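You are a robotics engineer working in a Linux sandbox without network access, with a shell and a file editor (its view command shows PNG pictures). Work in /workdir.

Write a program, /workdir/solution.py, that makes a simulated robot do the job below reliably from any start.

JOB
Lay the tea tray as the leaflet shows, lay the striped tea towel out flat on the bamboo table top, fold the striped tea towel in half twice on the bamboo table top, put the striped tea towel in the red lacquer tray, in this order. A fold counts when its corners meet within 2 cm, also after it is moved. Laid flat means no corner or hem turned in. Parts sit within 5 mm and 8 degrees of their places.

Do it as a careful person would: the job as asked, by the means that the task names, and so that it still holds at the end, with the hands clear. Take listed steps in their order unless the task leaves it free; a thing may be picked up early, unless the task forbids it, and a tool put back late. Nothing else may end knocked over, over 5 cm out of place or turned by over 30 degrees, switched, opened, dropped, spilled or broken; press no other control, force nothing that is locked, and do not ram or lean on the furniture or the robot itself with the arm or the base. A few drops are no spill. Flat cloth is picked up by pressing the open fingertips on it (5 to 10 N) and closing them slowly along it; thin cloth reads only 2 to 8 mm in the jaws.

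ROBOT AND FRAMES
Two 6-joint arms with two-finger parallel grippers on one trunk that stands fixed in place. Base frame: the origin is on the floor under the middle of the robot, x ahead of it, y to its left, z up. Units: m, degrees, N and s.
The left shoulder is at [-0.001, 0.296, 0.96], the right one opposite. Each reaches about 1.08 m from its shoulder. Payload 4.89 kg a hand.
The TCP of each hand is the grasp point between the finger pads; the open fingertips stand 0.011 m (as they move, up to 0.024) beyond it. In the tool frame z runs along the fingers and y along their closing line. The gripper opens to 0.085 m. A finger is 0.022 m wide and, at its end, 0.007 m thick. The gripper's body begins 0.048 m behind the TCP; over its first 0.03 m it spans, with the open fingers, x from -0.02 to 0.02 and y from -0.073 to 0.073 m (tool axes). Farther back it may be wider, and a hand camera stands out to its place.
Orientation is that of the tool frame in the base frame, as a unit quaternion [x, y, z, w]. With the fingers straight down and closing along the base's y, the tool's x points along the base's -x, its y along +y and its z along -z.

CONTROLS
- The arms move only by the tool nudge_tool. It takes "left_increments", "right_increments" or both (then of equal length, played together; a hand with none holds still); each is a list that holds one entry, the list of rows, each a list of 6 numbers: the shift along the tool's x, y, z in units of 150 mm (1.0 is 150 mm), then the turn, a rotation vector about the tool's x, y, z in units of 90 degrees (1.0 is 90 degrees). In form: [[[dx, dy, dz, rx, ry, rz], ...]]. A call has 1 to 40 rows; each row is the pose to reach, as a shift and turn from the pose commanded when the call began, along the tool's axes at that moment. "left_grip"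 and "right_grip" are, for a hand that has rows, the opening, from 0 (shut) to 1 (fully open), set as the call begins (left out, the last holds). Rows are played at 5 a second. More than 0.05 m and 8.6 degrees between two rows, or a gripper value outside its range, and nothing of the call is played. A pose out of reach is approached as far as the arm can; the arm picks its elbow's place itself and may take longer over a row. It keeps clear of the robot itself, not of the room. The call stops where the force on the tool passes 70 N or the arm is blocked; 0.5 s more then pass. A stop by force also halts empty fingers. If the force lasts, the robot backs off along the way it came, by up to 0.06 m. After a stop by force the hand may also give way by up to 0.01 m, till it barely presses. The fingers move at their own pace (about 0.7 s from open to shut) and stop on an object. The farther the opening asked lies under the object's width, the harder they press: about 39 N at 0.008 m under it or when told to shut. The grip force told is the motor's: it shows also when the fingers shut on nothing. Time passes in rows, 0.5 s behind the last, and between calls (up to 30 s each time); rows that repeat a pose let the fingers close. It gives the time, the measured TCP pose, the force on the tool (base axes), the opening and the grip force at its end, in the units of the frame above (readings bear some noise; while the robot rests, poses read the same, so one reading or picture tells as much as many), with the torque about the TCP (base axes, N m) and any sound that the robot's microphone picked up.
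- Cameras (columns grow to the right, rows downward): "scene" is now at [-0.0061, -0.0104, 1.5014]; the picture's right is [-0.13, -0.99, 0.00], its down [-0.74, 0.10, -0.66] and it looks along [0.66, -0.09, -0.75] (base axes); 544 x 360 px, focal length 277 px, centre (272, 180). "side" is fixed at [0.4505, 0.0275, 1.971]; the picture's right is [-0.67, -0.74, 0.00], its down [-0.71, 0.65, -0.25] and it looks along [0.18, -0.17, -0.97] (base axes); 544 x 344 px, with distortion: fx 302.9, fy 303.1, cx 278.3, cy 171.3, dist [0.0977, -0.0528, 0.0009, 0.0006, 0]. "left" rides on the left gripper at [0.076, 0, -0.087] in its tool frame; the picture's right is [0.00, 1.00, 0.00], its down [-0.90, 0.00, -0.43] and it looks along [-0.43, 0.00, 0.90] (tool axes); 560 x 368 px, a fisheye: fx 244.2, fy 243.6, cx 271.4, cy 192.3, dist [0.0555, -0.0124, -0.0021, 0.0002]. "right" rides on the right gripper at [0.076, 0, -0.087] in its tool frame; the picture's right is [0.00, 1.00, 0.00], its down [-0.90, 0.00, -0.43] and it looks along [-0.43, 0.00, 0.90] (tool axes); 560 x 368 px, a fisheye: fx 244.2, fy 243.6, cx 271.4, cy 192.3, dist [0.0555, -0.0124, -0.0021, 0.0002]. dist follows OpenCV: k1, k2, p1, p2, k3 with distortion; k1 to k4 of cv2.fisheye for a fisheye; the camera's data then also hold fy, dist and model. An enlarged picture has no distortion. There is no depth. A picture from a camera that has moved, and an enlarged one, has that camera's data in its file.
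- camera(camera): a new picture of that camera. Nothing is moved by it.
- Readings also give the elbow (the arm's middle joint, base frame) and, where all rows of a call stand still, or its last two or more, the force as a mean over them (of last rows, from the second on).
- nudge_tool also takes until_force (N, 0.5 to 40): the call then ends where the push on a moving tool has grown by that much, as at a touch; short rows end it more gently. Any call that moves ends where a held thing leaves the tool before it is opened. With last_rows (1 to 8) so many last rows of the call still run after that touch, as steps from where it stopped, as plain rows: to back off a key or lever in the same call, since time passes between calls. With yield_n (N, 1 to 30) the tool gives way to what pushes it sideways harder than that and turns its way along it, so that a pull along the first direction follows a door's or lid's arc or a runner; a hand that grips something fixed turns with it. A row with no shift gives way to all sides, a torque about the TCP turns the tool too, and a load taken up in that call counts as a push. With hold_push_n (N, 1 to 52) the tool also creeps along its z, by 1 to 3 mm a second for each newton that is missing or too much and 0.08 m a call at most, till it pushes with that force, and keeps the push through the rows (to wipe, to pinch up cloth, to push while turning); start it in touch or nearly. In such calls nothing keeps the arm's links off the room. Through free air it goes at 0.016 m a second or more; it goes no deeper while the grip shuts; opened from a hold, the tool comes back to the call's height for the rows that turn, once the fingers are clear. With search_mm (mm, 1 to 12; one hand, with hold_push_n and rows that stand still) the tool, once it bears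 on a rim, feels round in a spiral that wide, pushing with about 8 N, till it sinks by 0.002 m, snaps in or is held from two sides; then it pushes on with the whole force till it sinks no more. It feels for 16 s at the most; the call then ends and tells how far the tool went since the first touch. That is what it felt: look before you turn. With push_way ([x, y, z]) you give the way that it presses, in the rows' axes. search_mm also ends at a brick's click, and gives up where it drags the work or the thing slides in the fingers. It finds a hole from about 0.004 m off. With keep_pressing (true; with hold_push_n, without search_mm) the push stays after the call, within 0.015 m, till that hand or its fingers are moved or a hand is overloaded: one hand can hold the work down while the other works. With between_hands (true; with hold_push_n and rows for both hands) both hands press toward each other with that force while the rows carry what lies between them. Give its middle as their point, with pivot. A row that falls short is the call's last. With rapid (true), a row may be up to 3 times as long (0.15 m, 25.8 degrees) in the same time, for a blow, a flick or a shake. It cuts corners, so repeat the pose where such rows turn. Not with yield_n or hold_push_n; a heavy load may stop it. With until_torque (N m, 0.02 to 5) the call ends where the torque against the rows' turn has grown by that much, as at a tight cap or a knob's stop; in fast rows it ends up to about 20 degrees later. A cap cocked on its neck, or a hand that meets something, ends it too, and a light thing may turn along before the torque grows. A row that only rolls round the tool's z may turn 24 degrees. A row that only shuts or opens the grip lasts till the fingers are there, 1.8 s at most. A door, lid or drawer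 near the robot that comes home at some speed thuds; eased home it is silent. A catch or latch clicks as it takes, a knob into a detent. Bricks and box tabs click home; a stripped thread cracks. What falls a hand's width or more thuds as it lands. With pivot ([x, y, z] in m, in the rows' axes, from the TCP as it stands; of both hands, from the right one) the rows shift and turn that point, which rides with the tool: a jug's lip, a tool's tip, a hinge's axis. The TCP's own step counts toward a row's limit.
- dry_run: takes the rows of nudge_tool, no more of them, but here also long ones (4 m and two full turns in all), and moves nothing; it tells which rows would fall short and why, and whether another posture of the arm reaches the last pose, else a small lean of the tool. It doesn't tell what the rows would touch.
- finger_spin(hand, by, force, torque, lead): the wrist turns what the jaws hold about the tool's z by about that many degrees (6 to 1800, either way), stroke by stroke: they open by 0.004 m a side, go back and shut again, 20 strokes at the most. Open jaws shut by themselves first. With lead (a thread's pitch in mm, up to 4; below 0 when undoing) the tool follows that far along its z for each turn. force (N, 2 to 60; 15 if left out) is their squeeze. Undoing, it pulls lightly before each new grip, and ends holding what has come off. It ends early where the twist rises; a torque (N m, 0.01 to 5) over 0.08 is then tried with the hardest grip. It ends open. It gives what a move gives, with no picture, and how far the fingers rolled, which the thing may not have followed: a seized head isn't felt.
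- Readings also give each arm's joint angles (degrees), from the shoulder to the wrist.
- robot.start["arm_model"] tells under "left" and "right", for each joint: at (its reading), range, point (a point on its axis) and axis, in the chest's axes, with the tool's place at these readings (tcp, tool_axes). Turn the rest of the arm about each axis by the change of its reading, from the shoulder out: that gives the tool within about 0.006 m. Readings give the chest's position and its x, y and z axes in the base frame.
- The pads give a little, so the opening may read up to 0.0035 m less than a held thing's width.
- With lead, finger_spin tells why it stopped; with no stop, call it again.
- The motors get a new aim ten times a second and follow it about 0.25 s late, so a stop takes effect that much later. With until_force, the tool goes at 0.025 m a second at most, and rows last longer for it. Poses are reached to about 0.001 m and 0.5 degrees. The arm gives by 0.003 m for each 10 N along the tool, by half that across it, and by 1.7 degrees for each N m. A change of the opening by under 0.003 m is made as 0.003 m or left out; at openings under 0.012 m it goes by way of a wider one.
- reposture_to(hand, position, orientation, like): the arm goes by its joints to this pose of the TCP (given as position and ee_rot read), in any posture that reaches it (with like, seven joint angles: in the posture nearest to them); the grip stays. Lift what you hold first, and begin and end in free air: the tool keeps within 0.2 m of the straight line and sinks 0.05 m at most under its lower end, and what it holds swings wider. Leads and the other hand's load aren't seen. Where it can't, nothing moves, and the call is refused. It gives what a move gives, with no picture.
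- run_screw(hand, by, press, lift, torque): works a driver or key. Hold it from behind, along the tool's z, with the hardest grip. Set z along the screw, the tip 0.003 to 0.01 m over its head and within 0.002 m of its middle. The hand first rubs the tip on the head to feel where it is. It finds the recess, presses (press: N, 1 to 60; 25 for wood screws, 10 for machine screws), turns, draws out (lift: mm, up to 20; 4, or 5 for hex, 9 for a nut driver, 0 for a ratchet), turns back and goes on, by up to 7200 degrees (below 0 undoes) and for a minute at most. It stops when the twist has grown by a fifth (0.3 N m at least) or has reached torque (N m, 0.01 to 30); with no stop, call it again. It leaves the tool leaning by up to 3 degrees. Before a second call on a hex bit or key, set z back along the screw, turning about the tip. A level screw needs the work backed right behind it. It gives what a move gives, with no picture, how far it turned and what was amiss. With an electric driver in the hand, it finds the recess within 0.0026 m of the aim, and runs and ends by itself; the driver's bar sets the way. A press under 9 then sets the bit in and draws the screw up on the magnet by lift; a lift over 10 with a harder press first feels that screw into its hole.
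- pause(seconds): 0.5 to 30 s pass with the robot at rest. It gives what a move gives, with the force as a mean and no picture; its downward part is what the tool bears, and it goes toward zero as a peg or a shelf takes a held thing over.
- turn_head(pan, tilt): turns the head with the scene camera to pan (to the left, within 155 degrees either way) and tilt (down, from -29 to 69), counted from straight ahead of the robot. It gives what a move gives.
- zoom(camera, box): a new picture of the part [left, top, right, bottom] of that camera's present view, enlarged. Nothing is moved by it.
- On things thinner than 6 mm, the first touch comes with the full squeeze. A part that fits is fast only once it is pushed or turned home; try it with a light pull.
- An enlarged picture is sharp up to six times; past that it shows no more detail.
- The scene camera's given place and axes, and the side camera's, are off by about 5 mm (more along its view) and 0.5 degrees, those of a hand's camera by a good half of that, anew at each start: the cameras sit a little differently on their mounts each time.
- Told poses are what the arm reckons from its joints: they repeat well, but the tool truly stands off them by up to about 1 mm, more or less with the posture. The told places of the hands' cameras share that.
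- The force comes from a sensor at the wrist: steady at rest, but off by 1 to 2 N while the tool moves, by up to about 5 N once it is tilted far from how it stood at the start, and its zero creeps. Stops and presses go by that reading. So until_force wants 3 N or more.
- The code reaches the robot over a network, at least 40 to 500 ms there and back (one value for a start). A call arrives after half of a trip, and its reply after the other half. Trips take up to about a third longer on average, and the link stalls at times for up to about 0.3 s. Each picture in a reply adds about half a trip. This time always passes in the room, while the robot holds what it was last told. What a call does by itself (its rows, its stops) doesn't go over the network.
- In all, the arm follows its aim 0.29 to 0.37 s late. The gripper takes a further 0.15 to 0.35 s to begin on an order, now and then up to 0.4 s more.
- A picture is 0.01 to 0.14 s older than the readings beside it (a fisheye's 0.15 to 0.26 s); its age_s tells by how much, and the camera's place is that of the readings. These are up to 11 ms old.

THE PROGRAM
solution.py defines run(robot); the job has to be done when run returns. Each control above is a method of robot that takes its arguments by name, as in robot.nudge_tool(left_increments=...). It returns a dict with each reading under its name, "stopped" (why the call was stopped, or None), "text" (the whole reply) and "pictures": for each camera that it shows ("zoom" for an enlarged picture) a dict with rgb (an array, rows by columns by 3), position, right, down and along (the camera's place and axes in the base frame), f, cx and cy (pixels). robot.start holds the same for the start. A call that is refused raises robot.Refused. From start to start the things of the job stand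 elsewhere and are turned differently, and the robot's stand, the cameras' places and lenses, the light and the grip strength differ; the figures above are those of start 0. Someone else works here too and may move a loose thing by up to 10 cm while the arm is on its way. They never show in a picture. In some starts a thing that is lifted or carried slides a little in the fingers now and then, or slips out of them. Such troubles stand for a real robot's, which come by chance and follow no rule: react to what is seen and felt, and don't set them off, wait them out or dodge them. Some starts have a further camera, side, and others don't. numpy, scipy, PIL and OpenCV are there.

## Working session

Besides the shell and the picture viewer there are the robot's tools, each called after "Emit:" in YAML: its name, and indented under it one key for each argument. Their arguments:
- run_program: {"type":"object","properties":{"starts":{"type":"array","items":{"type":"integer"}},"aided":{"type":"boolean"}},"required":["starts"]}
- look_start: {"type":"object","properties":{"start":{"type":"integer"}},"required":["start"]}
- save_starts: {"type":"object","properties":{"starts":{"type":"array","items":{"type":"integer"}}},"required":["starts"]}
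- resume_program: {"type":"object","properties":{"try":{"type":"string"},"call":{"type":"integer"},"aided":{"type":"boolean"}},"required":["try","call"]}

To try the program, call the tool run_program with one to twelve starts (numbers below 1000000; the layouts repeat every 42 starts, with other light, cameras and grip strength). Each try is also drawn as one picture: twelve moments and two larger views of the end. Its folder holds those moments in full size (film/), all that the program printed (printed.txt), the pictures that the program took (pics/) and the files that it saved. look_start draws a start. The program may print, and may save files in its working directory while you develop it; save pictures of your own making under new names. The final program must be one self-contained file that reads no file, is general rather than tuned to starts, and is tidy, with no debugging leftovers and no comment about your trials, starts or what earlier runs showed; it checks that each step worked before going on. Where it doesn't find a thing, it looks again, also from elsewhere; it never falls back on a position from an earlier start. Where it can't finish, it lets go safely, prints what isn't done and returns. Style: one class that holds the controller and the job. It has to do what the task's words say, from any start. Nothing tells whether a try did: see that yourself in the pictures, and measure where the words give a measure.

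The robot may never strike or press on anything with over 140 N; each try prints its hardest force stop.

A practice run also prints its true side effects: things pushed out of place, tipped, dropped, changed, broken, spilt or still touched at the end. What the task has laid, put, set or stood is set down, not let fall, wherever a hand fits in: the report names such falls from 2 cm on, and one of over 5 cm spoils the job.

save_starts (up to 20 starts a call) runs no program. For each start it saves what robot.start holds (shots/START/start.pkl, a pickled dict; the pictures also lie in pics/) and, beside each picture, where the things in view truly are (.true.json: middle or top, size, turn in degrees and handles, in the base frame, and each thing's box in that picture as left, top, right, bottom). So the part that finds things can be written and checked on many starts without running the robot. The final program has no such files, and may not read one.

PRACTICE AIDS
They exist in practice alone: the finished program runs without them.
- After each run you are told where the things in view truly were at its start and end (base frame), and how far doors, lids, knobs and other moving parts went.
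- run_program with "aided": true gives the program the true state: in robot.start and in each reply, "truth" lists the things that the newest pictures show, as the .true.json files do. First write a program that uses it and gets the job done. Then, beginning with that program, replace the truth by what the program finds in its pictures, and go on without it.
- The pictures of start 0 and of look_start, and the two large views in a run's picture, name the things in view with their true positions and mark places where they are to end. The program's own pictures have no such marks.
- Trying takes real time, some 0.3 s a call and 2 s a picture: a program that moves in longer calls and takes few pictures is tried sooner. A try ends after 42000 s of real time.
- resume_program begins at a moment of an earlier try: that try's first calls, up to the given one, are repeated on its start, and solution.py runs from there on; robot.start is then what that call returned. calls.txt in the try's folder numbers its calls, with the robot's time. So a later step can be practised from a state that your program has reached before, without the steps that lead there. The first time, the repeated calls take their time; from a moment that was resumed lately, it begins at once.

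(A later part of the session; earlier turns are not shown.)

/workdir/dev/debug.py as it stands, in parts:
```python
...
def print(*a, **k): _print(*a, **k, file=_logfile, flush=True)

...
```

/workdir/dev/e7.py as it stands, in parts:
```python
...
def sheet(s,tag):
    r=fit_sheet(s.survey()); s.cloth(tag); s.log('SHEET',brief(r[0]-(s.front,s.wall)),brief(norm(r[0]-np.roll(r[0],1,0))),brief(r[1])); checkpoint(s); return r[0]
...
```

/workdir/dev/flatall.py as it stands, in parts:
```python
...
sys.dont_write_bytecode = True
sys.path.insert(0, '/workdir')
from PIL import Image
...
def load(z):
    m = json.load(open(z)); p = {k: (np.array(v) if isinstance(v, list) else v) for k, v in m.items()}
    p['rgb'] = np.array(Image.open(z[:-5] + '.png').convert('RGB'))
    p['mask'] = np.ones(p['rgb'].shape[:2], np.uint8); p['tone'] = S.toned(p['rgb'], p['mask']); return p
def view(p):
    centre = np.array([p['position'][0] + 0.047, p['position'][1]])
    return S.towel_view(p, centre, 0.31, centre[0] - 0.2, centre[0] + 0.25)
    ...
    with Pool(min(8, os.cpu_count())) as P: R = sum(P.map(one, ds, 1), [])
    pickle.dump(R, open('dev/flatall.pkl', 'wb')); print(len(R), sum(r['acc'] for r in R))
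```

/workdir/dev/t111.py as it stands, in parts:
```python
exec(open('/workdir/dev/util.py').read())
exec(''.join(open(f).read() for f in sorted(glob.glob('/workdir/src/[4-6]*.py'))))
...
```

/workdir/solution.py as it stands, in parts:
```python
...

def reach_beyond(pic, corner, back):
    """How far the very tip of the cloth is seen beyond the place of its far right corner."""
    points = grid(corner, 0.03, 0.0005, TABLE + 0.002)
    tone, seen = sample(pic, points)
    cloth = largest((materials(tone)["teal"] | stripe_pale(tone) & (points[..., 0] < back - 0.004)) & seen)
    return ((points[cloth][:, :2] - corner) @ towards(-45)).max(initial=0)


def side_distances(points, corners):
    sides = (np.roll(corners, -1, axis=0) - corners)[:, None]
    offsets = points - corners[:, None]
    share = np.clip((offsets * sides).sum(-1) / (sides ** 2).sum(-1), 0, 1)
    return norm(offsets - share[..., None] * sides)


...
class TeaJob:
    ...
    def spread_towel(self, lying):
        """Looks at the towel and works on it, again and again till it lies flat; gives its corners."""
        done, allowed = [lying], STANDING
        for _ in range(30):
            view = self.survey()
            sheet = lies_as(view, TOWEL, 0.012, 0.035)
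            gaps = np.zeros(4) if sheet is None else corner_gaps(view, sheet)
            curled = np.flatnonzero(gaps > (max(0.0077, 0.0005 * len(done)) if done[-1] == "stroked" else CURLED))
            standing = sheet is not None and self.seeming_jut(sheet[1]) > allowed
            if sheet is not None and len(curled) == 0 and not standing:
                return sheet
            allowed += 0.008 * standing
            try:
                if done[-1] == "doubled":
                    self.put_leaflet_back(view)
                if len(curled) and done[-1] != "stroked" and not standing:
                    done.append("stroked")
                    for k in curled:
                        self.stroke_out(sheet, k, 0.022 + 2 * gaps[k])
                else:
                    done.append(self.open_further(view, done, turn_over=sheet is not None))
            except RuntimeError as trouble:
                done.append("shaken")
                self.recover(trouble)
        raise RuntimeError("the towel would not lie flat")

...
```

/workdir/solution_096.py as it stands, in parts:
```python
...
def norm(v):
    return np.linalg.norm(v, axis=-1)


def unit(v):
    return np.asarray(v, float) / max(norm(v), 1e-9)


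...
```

```bash
cd /workdir && cat > dev/flatall2.py <<'EOF'
import sys, pickle, numpy as np, cv2, json
sys.dont_write_bytecode = True
sys.path[:0] = ['/workdir', '/workdir/dev']
import solution_096 as S
from flatall import load
from PIL import Image, ImageDraw
R = [r for r in pickle.load(open('dev/flatall.pkl', 'rb')) if r['acc']]
for r in R:
    L = S.norm(np.roll(r['sheet'], -1, 0) - r['sheet']); r['L'] = L * 1e3; r['d'] = abs(L[0] - L[2]) * 1e3; r['w'] = (L[3] - L[1]) * 1e3
print('long-side difference', np.round(np.sort([r['d'] for r in R]), 1))
print('short-side difference', np.round(np.sort([r['w'] for r in R]), 1))
print('shortest long side', np.round(np.sort([r['L'][[0, 2]].min() for r in R])))
R.sort(key=lambda r: -r['d'])
def top(r, n=440):
    p = load(r['z']); c = r['sheet'].mean(0); s = 0.44 / n
    g = np.stack(np.meshgrid(c[0] + 0.22 - s * np.arange(n), c[1] + 0.22 - s * np.arange(n), indexing='ij'), -1)
    P = np.concatenate([g, np.full((n, n, 1), S.TABLE + 0.002)], -1) - p['position']
    u = p['cx'] + p['f'] * (P @ p['right']) / (P @ p['along']); w = p['cy'] + p['f'] * (P @ p['down']) / (P @ p['along'])
    im = Image.fromarray(cv2.remap(p['rgb'], u.astype('f4'), w.astype('f4'), cv2.INTER_CUBIC))
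    ImageDraw.Draw(im).text((4, 4), r['z'][5:-10] + ' %s' % np.round(r['L']), fill='red'); return im
M = Image.new('RGB', (4 * 440, 2 * 440))
for i, r in enumerate(R[:8]): M.paste(top(r), (i % 4 * 440, i // 4 * 440)); print(r['z'], np.round(r['L']), round(r['d'], 1))
M.save('dev/flatworst.png')
# far hems of all accepted flats, straightened
n = len(R); cols = 5; H = 62; W = 340
M = Image.new('RGB', (cols * W, -(-n // cols) * H))
for i, r in enumerate(R):
    p = load(r['z']); a, b = r['sheet'][2], r['sheet'][1]; e = S.unit(b - a); o = np.array([-e[1], e[0]]); o *= np.sign(o[0])
    g = (a + b) / 2 + (np.arange(W - 4)[None, :, None] - W / 2) * 0.001 * e + (0.012 - 0.001 * np.arange(H - 2))[:, None, None] * o
    P = np.concatenate([g, np.full(g.shape[:2] + (1,), S.TABLE + 0.002)], -1) - p['position']
    u = p['cx'] + p['f'] * (P @ p['right']) / (P @ p['along']); w = p['cy'] + p['f'] * (P @ p['down']) / (P @ p['along'])
    im = Image.fromarray(cv2.remap(p['rgb'], u.astype('f4'), w.astype('f4'), cv2.INTER_CUBIC))
    ImageDraw.Draw(im).text((110, 28), r['z'][5:-10].replace('/pics/', ' '), fill='yellow'); M.paste(im, (i % cols * W, i // cols * H))
M.save('dev/flathems.png')
EOF
python3 dev/flatall2.py
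```

```text
long-side difference [ 0.   0.1  0.1  0.1  0.2  0.3  0.3  0.3  0.3  0.4  0.4  0.5  0.5  0.6
  0.7  0.7  0.7  0.7  0.8  0.8  0.8  0.9  0.9  0.9  1.   1.   1.   1.1
  1.1  1.1  1.2  1.3  1.3  1.4  1.4  1.5  1.5  1.6  1.6  1.8  1.8  1.8
  1.8  2.   2.   2.2  2.2  2.2  2.3  2.3  2.3  2.4  2.4  2.6  2.7  2.7
  2.7  2.8  2.9  3.   3.1  3.1  3.3  3.3  3.5  3.5  3.6  3.7  3.7  3.9
  4.   4.   4.   4.2  4.6  4.6  4.8  5.2  5.3  5.4  5.4  5.5  5.6  5.8
  5.9  6.4  7.2  7.3  7.5  8.4 12.4 13.6]
short-side difference [-5.4 -3.6 -2.9 -2.8 -2.2 -1.9 -1.3 -1.3 -0.9 -0.8 -0.6 -0.1 -0.   0.3
  0.5  0.6  0.6  0.7  0.9  1.   1.   1.2  1.4  1.8  2.1  2.1  2.2  2.2
  2.6  2.6  2.7  2.9  3.   3.1  3.3  3.4  3.4  3.5  3.5  3.6  3.6  3.7
  3.7  4.1  4.1  4.2  4.2  4.3  4.3  4.5  4.5  4.5  4.6  4.8  5.   5.2
  5.3  5.5  5.5  5.6  5.8  5.9  6.   6.1  6.1  6.1  6.2  6.2  6.2  6.2
  6.3  6.4  6.6  6.6  6.7  6.8  6.9  6.9  7.6  7.8  8.   8.1  8.3  8.3
  8.4  8.8  9.   9.4  9.5 10.  10.  12.7]
shortest long side [345. 346. 346. 348. 349. 349. 349. 349. 349. 349. 349. 350. 350. 350.
 350. 350. 350. 350. 351. 351. 351. 351. 351. 351. 351. 352. 352. 352.
 352. 352. 352. 352. 352. 352. 352. 352. 352. 352. 352. 352. 353. 353.
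 353. 353. 353. 353. 353. 353. 353. 353. 353. 353. 354. 354. 354. 354.
 354. 354. 354. 354. 354. 354. 354. 355. 355. 355. 355. 355. 355. 355.
 355. 356. 356. 356. 356. 356. 356. 356. 356. 356. 356. 357. 357. 357.
 357. 357. 357. 358. 358. 358. 358. 361.]
runs/096_start612/pics/345_zoom.json [359. 293. 345. 294.] 13.6
runs/082_start551/pics/385_zoom.json [346. 292. 359. 289.] 12.4
runs/079_start520/pics/297_zoom.json [365. 296. 356. 295.] 8.4
runs/070_start429/pics/198_zoom.json [357. 288. 350. 297.] 7.5
runs/074_start492/pics/187_zoom.json [350. 291. 357. 295.] 7.3
runs/070_start440/pics/343_zoom.json [356. 288. 348. 293.] 7.2
runs/074_start464/pics/265_zoom.json [353. 291. 360. 297.] 6.4
runs/080_start36/pics/204_zoom.json [359. 292. 353. 296.] 5.9
```

View /workdir/dev/flatworst.png

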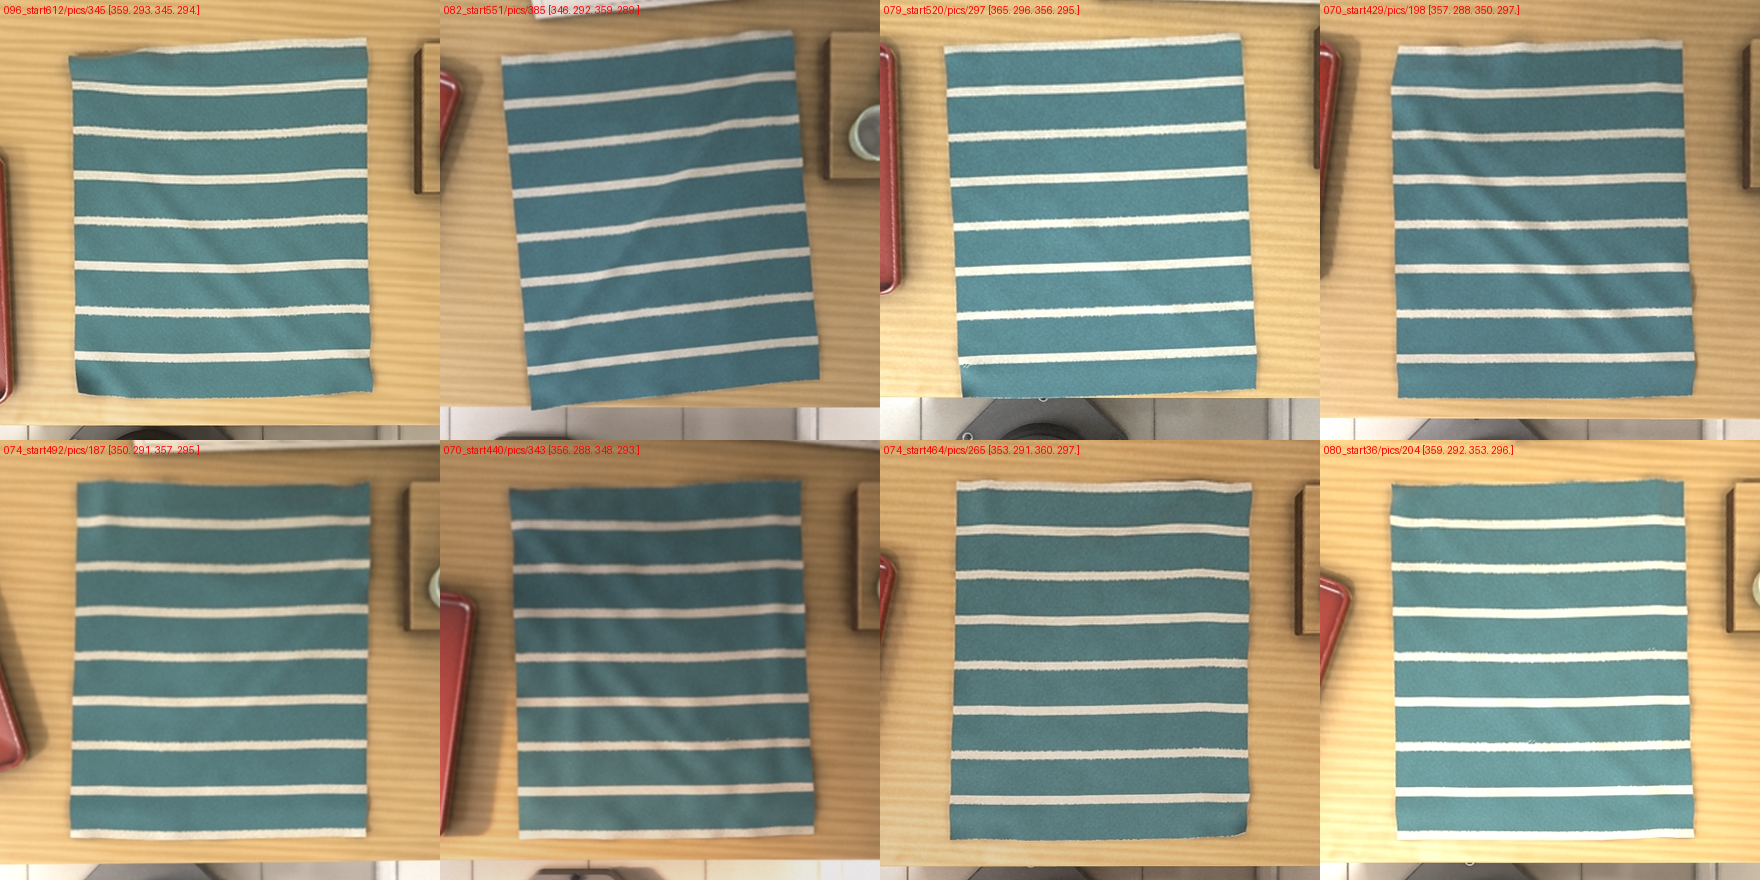

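View /workdir/dev/flathems.png

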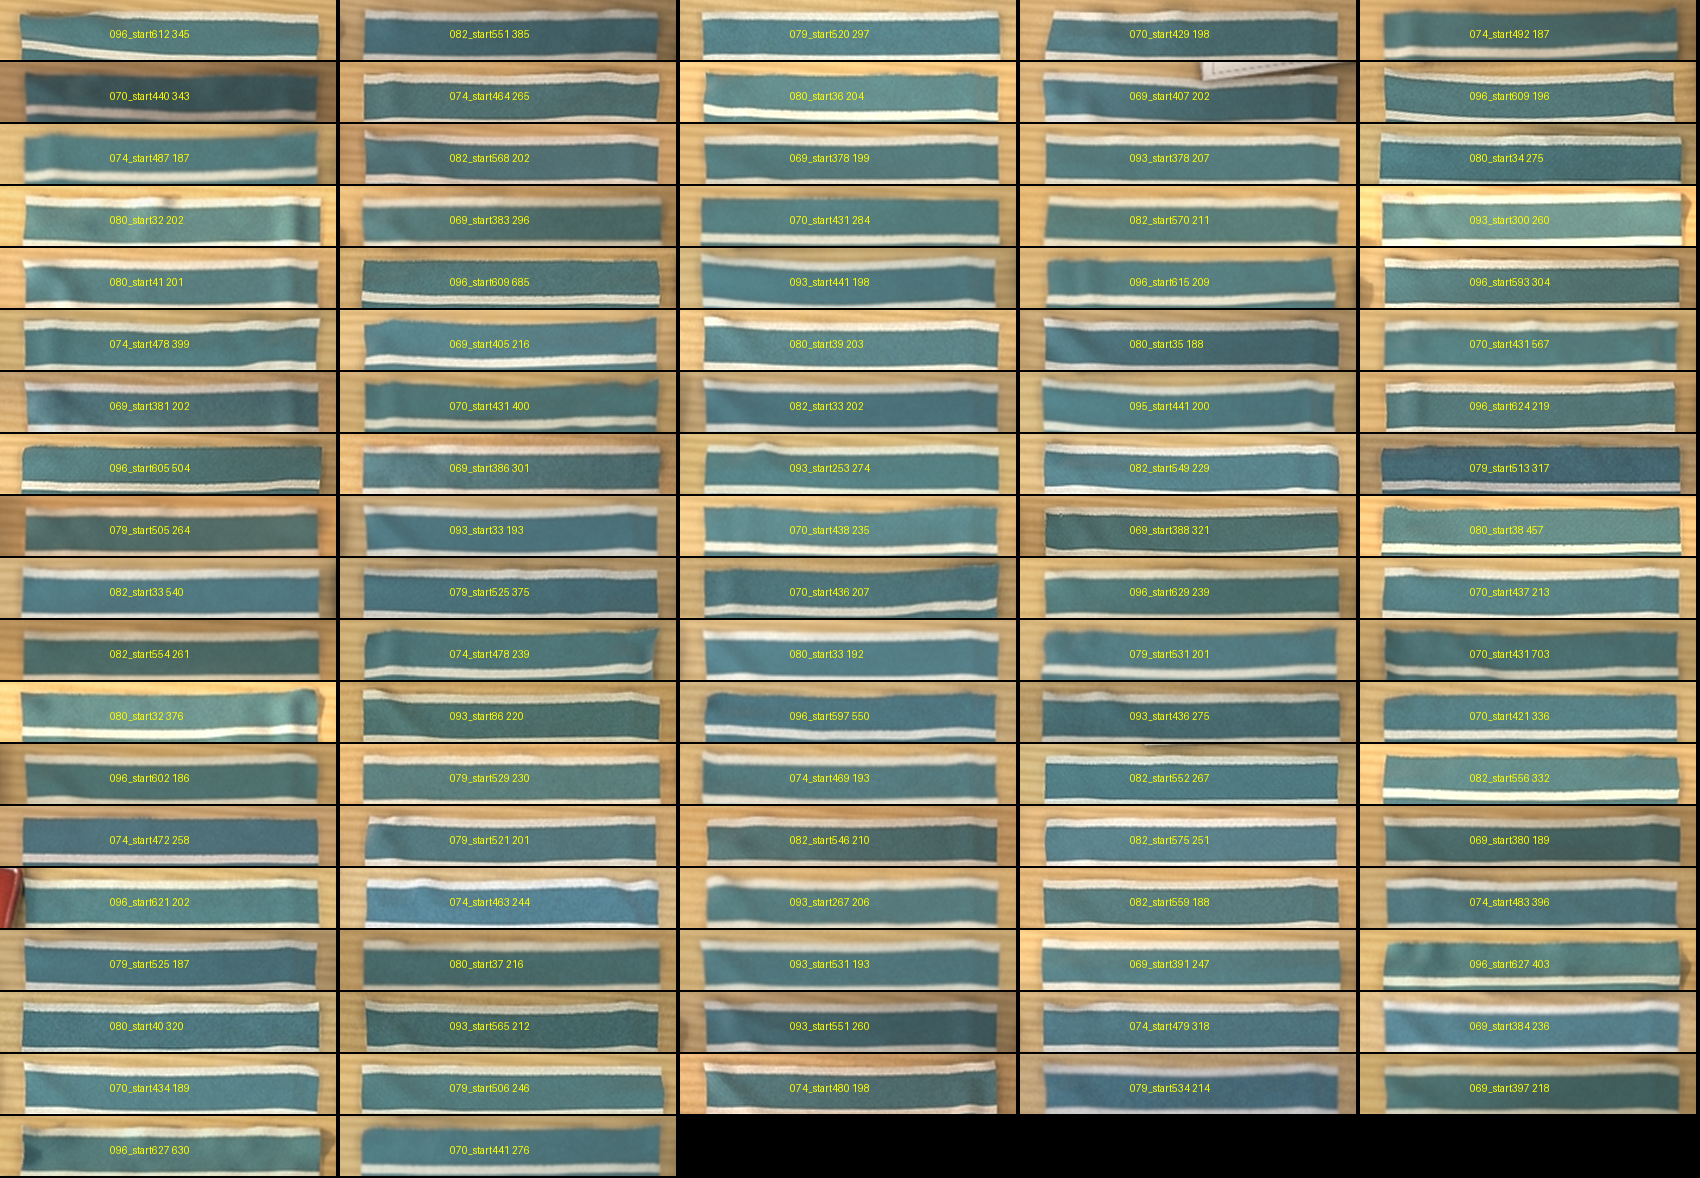

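```bash
cd /workdir && cat > dev/flatall3.py <<'EOF'
import sys, pickle, numpy as np, cv2, json, collections
sys.dont_write_bytecode = True
sys.path[:0] = ['/workdir', '/workdir/dev']
import solution_096 as S
from flatall import load
from PIL import Image, ImageDraw
A = pickle.load(open('dev/flatall.pkl', 'rb'))
by = collections.defaultdict(list)
for r in A:
    L = S.norm(np.roll(r['sheet'], -1, 0) - r['sheet']) * 1e3; r['L'] = L; r['d'] = L[0] - L[2]; r['w'] = L[3] - L[1]
    plain = r['line'][S.norm(r['line'] - r['sheet'][:, None]).min(0) > 0.015]
    r['u'] = 1e3 * S.side_distances(plain, r['sheet']).min(0).max()
    by[r['z'].split('/')[1]].append(r)
for k, rs in by.items():
    if max(abs(r['d']) for r in rs) > 9: print(k, [(r['z'].split('/')[-1][:3], round(r['d'], 1), 'acc' if r['acc'] else '') for r in rs])
R = [r for r in A if r['acc']]
print(np.round(np.sort([r['u'] for r in R]), 1))
def top(r, n=440):
    p = load(r['z']); c = r['sheet'].mean(0); s = 0.44 / n
    g = np.stack(np.meshgrid(c[0] + 0.22 - s * np.arange(n), c[1] + 0.22 - s * np.arange(n), indexing='ij'), -1)
    P = np.concatenate([g, np.full((n, n, 1), S.TABLE + 0.002)], -1) - p['position']
    u = p['cx'] + p['f'] * (P @ p['right']) / (P @ p['along']); w = p['cy'] + p['f'] * (P @ p['down']) / (P @ p['along'])
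    im = Image.fromarray(cv2.remap(p['rgb'], u.astype('f4'), w.astype('f4'), cv2.INTER_CUBIC))
    ImageDraw.Draw(im).text((4, 4), r['z'][5:-10] + ' %s u%.1f' % (np.round(r['L']), r['u']), fill='red'); return im
M = Image.new('RGB', (4 * 440, 2 * 440))
for i, r in enumerate(sorted(R, key=lambda r: -abs(r['w']))[:4] + sorted(R, key=lambda r: -r['u'])[:4]): M.paste(top(r), (i % 4 * 440, i // 4 * 440))
M.save('dev/flatworst2.png')
EOF
python3 dev/flatall3.py; sed -n '54,64p' solution.py; cat src/*.py | cmp - solution.py && echo src-matches; ls runs | sed 's/.*start//' | sort -n | uniq | awk '$1>=588' | tr '\n' ' '
```

```text
069_start407 [('190', np.float32(10.9), ''), ('202', np.float32(5.8), 'acc')]
079_start520 [('222', np.float32(-0.8), ''), ('237', np.float32(1.6), ''), ('283', np.float32(12.0), ''), ('297', np.float32(8.4), 'acc')]
082_start551 [('327', np.float32(-4.4), ''), ('372', np.float32(-13.5), ''), ('385', np.float32(-12.4), 'acc')]
093_start441 [('165', np.float32(5.5), ''), ('198', np.float32(3.9), 'acc'), ('456', np.float32(-1.1), ''), ('520', np.float32(6.2), ''), ('550', np.float32(-0.9), ''), ('663', np.float32(13.5), ''), ('707', np.float32(4.8), '')]
096_start609 [('163', np.float32(10.2), ''), ('196', np.float32(5.6), 'acc'), ('455', np.float32(9.2), ''), ('489', np.float32(2.5), ''), ('629', np.float32(1.2), ''), ('685', np.float32(4.0), 'acc')]
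096_start612 [('286', np.float32(10.6), ''), ('322', np.float32(10.6), ''), ('345', np.float32(13.6), 'acc')]
[ 1.6  1.6  1.9  1.9  2.   2.   2.   2.1  2.1  2.1  2.1  2.1  2.2  2.2
  2.2  2.2  2.2  2.3  2.3  2.3  2.3  2.4  2.4  2.4  2.5  2.5  2.5  2.5
  2.5  2.5  2.5  2.5  2.5  2.6  2.6  2.6  2.6  2.7  2.7  2.7  2.7  2.8
  2.8  2.8  2.8  2.8  2.8  2.9  2.9  2.9  2.9  3.   3.   3.   3.   3.
  3.1  3.1  3.1  3.1  3.2  3.2  3.3  3.3  3.4  3.5  3.5  3.5  3.6  3.6
  3.7  3.7  3.7  3.7  3.8  3.9  4.1  4.1  4.1  4.2  4.3  4.4  4.4  4.5
  4.6  4.6  4.7  5.8  6.3  7.7  9.7 12.9]
TOWEL = np.array([0.355, 0.298])
HALVED, QUARTERED = TOWEL / (2, 1), TOWEL / 2
PINCH, CREASE = 0.042, 0.035
# With the elbow bent more than this, fingertips that press on the table chatter hard against it.
CRAMPED = {"pinch": 145, "stroke": 142, "pin": 135}
# The gap that a curl leaves at each corner; the far ones show less of it.
CURLED = np.array([0.0052, 0.0034, 0.0034, 0.0052])
# The far right corner ends on top of the pile; if it seems to jut out more than this, the towel is turned over.
STANDING = 0.007
# What each layer of cloth adds to the jaws' reading, at the least.
LAYER = 0.0008
src-matches
591 593 597 602 605 609 612 615 621 624 627 629 
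```

View /workdir/dev/flatworst2.png

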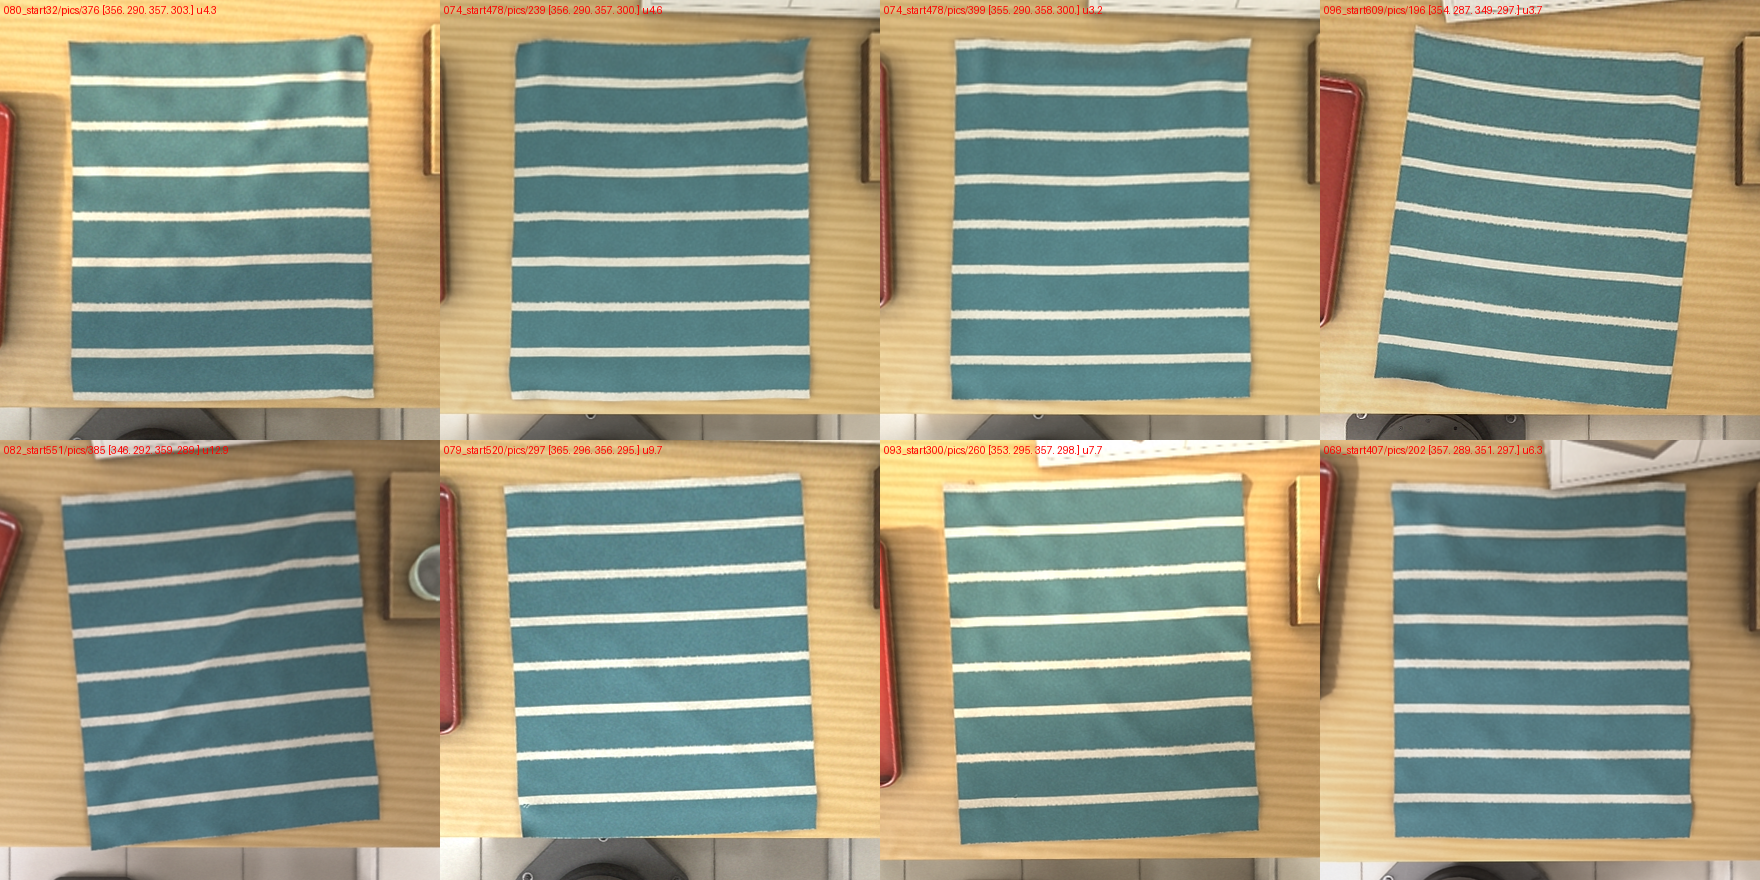

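```bash
cd /workdir && python3 - <<'EOF'
import glob
def swap(old, new):
    hits = [f for f in glob.glob('src/*.py') if old in open(f).read()]
    assert len(hits) == 1, (old, hits)
    s = open(hits[0]).read(); assert s.count(old) == 1
    open(hits[0], 'w').write(s.replace(old, new))
swap('''def reach_beyond(pic, corner, back):''', '''def tapers(sheet):
    """Whether one long side is shorter than the other, as it is where a hem is turned under."""
    return abs(norm(sheet[1] - sheet[0]) - norm(sheet[2] - sheet[3])) > 0.01


def reach_beyond(pic, corner, back):''')
swap('''            if sheet is not None and len(curled) == 0 and not standing:
''', '''            if sheet is not None and len(curled) == 0 and not standing and not tapers(sheet):
''')
EOF
cat src/*.py > solution.py && cp solution.py solution_097.py && diff solution_096.py solution.py; python3 -B - <<'EOF'
import pickle, solution as S
R=[r for r in pickle.load(open('dev/flatall.pkl','rb')) if r['acc']]
print(len(R), [r['z'] for r in R if S.tapers(r['sheet'])])
EOF
```

```text
766a767,771
> def tapers(sheet):
>     """Whether one long side is shorter than the other, as it is where a hem is turned under."""
>     return abs(norm(sheet[1] - sheet[0]) - norm(sheet[2] - sheet[3])) > 0.01
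> 
> 
1458c1463
<             if sheet is not None and len(curled) == 0 and not standing:
---
>             if sheet is not None and len(curled) == 0 and not standing and not tapers(sheet):
92 ['runs/082_start551/pics/385_zoom.json', 'runs/096_start612/pics/345_zoom.json']
```

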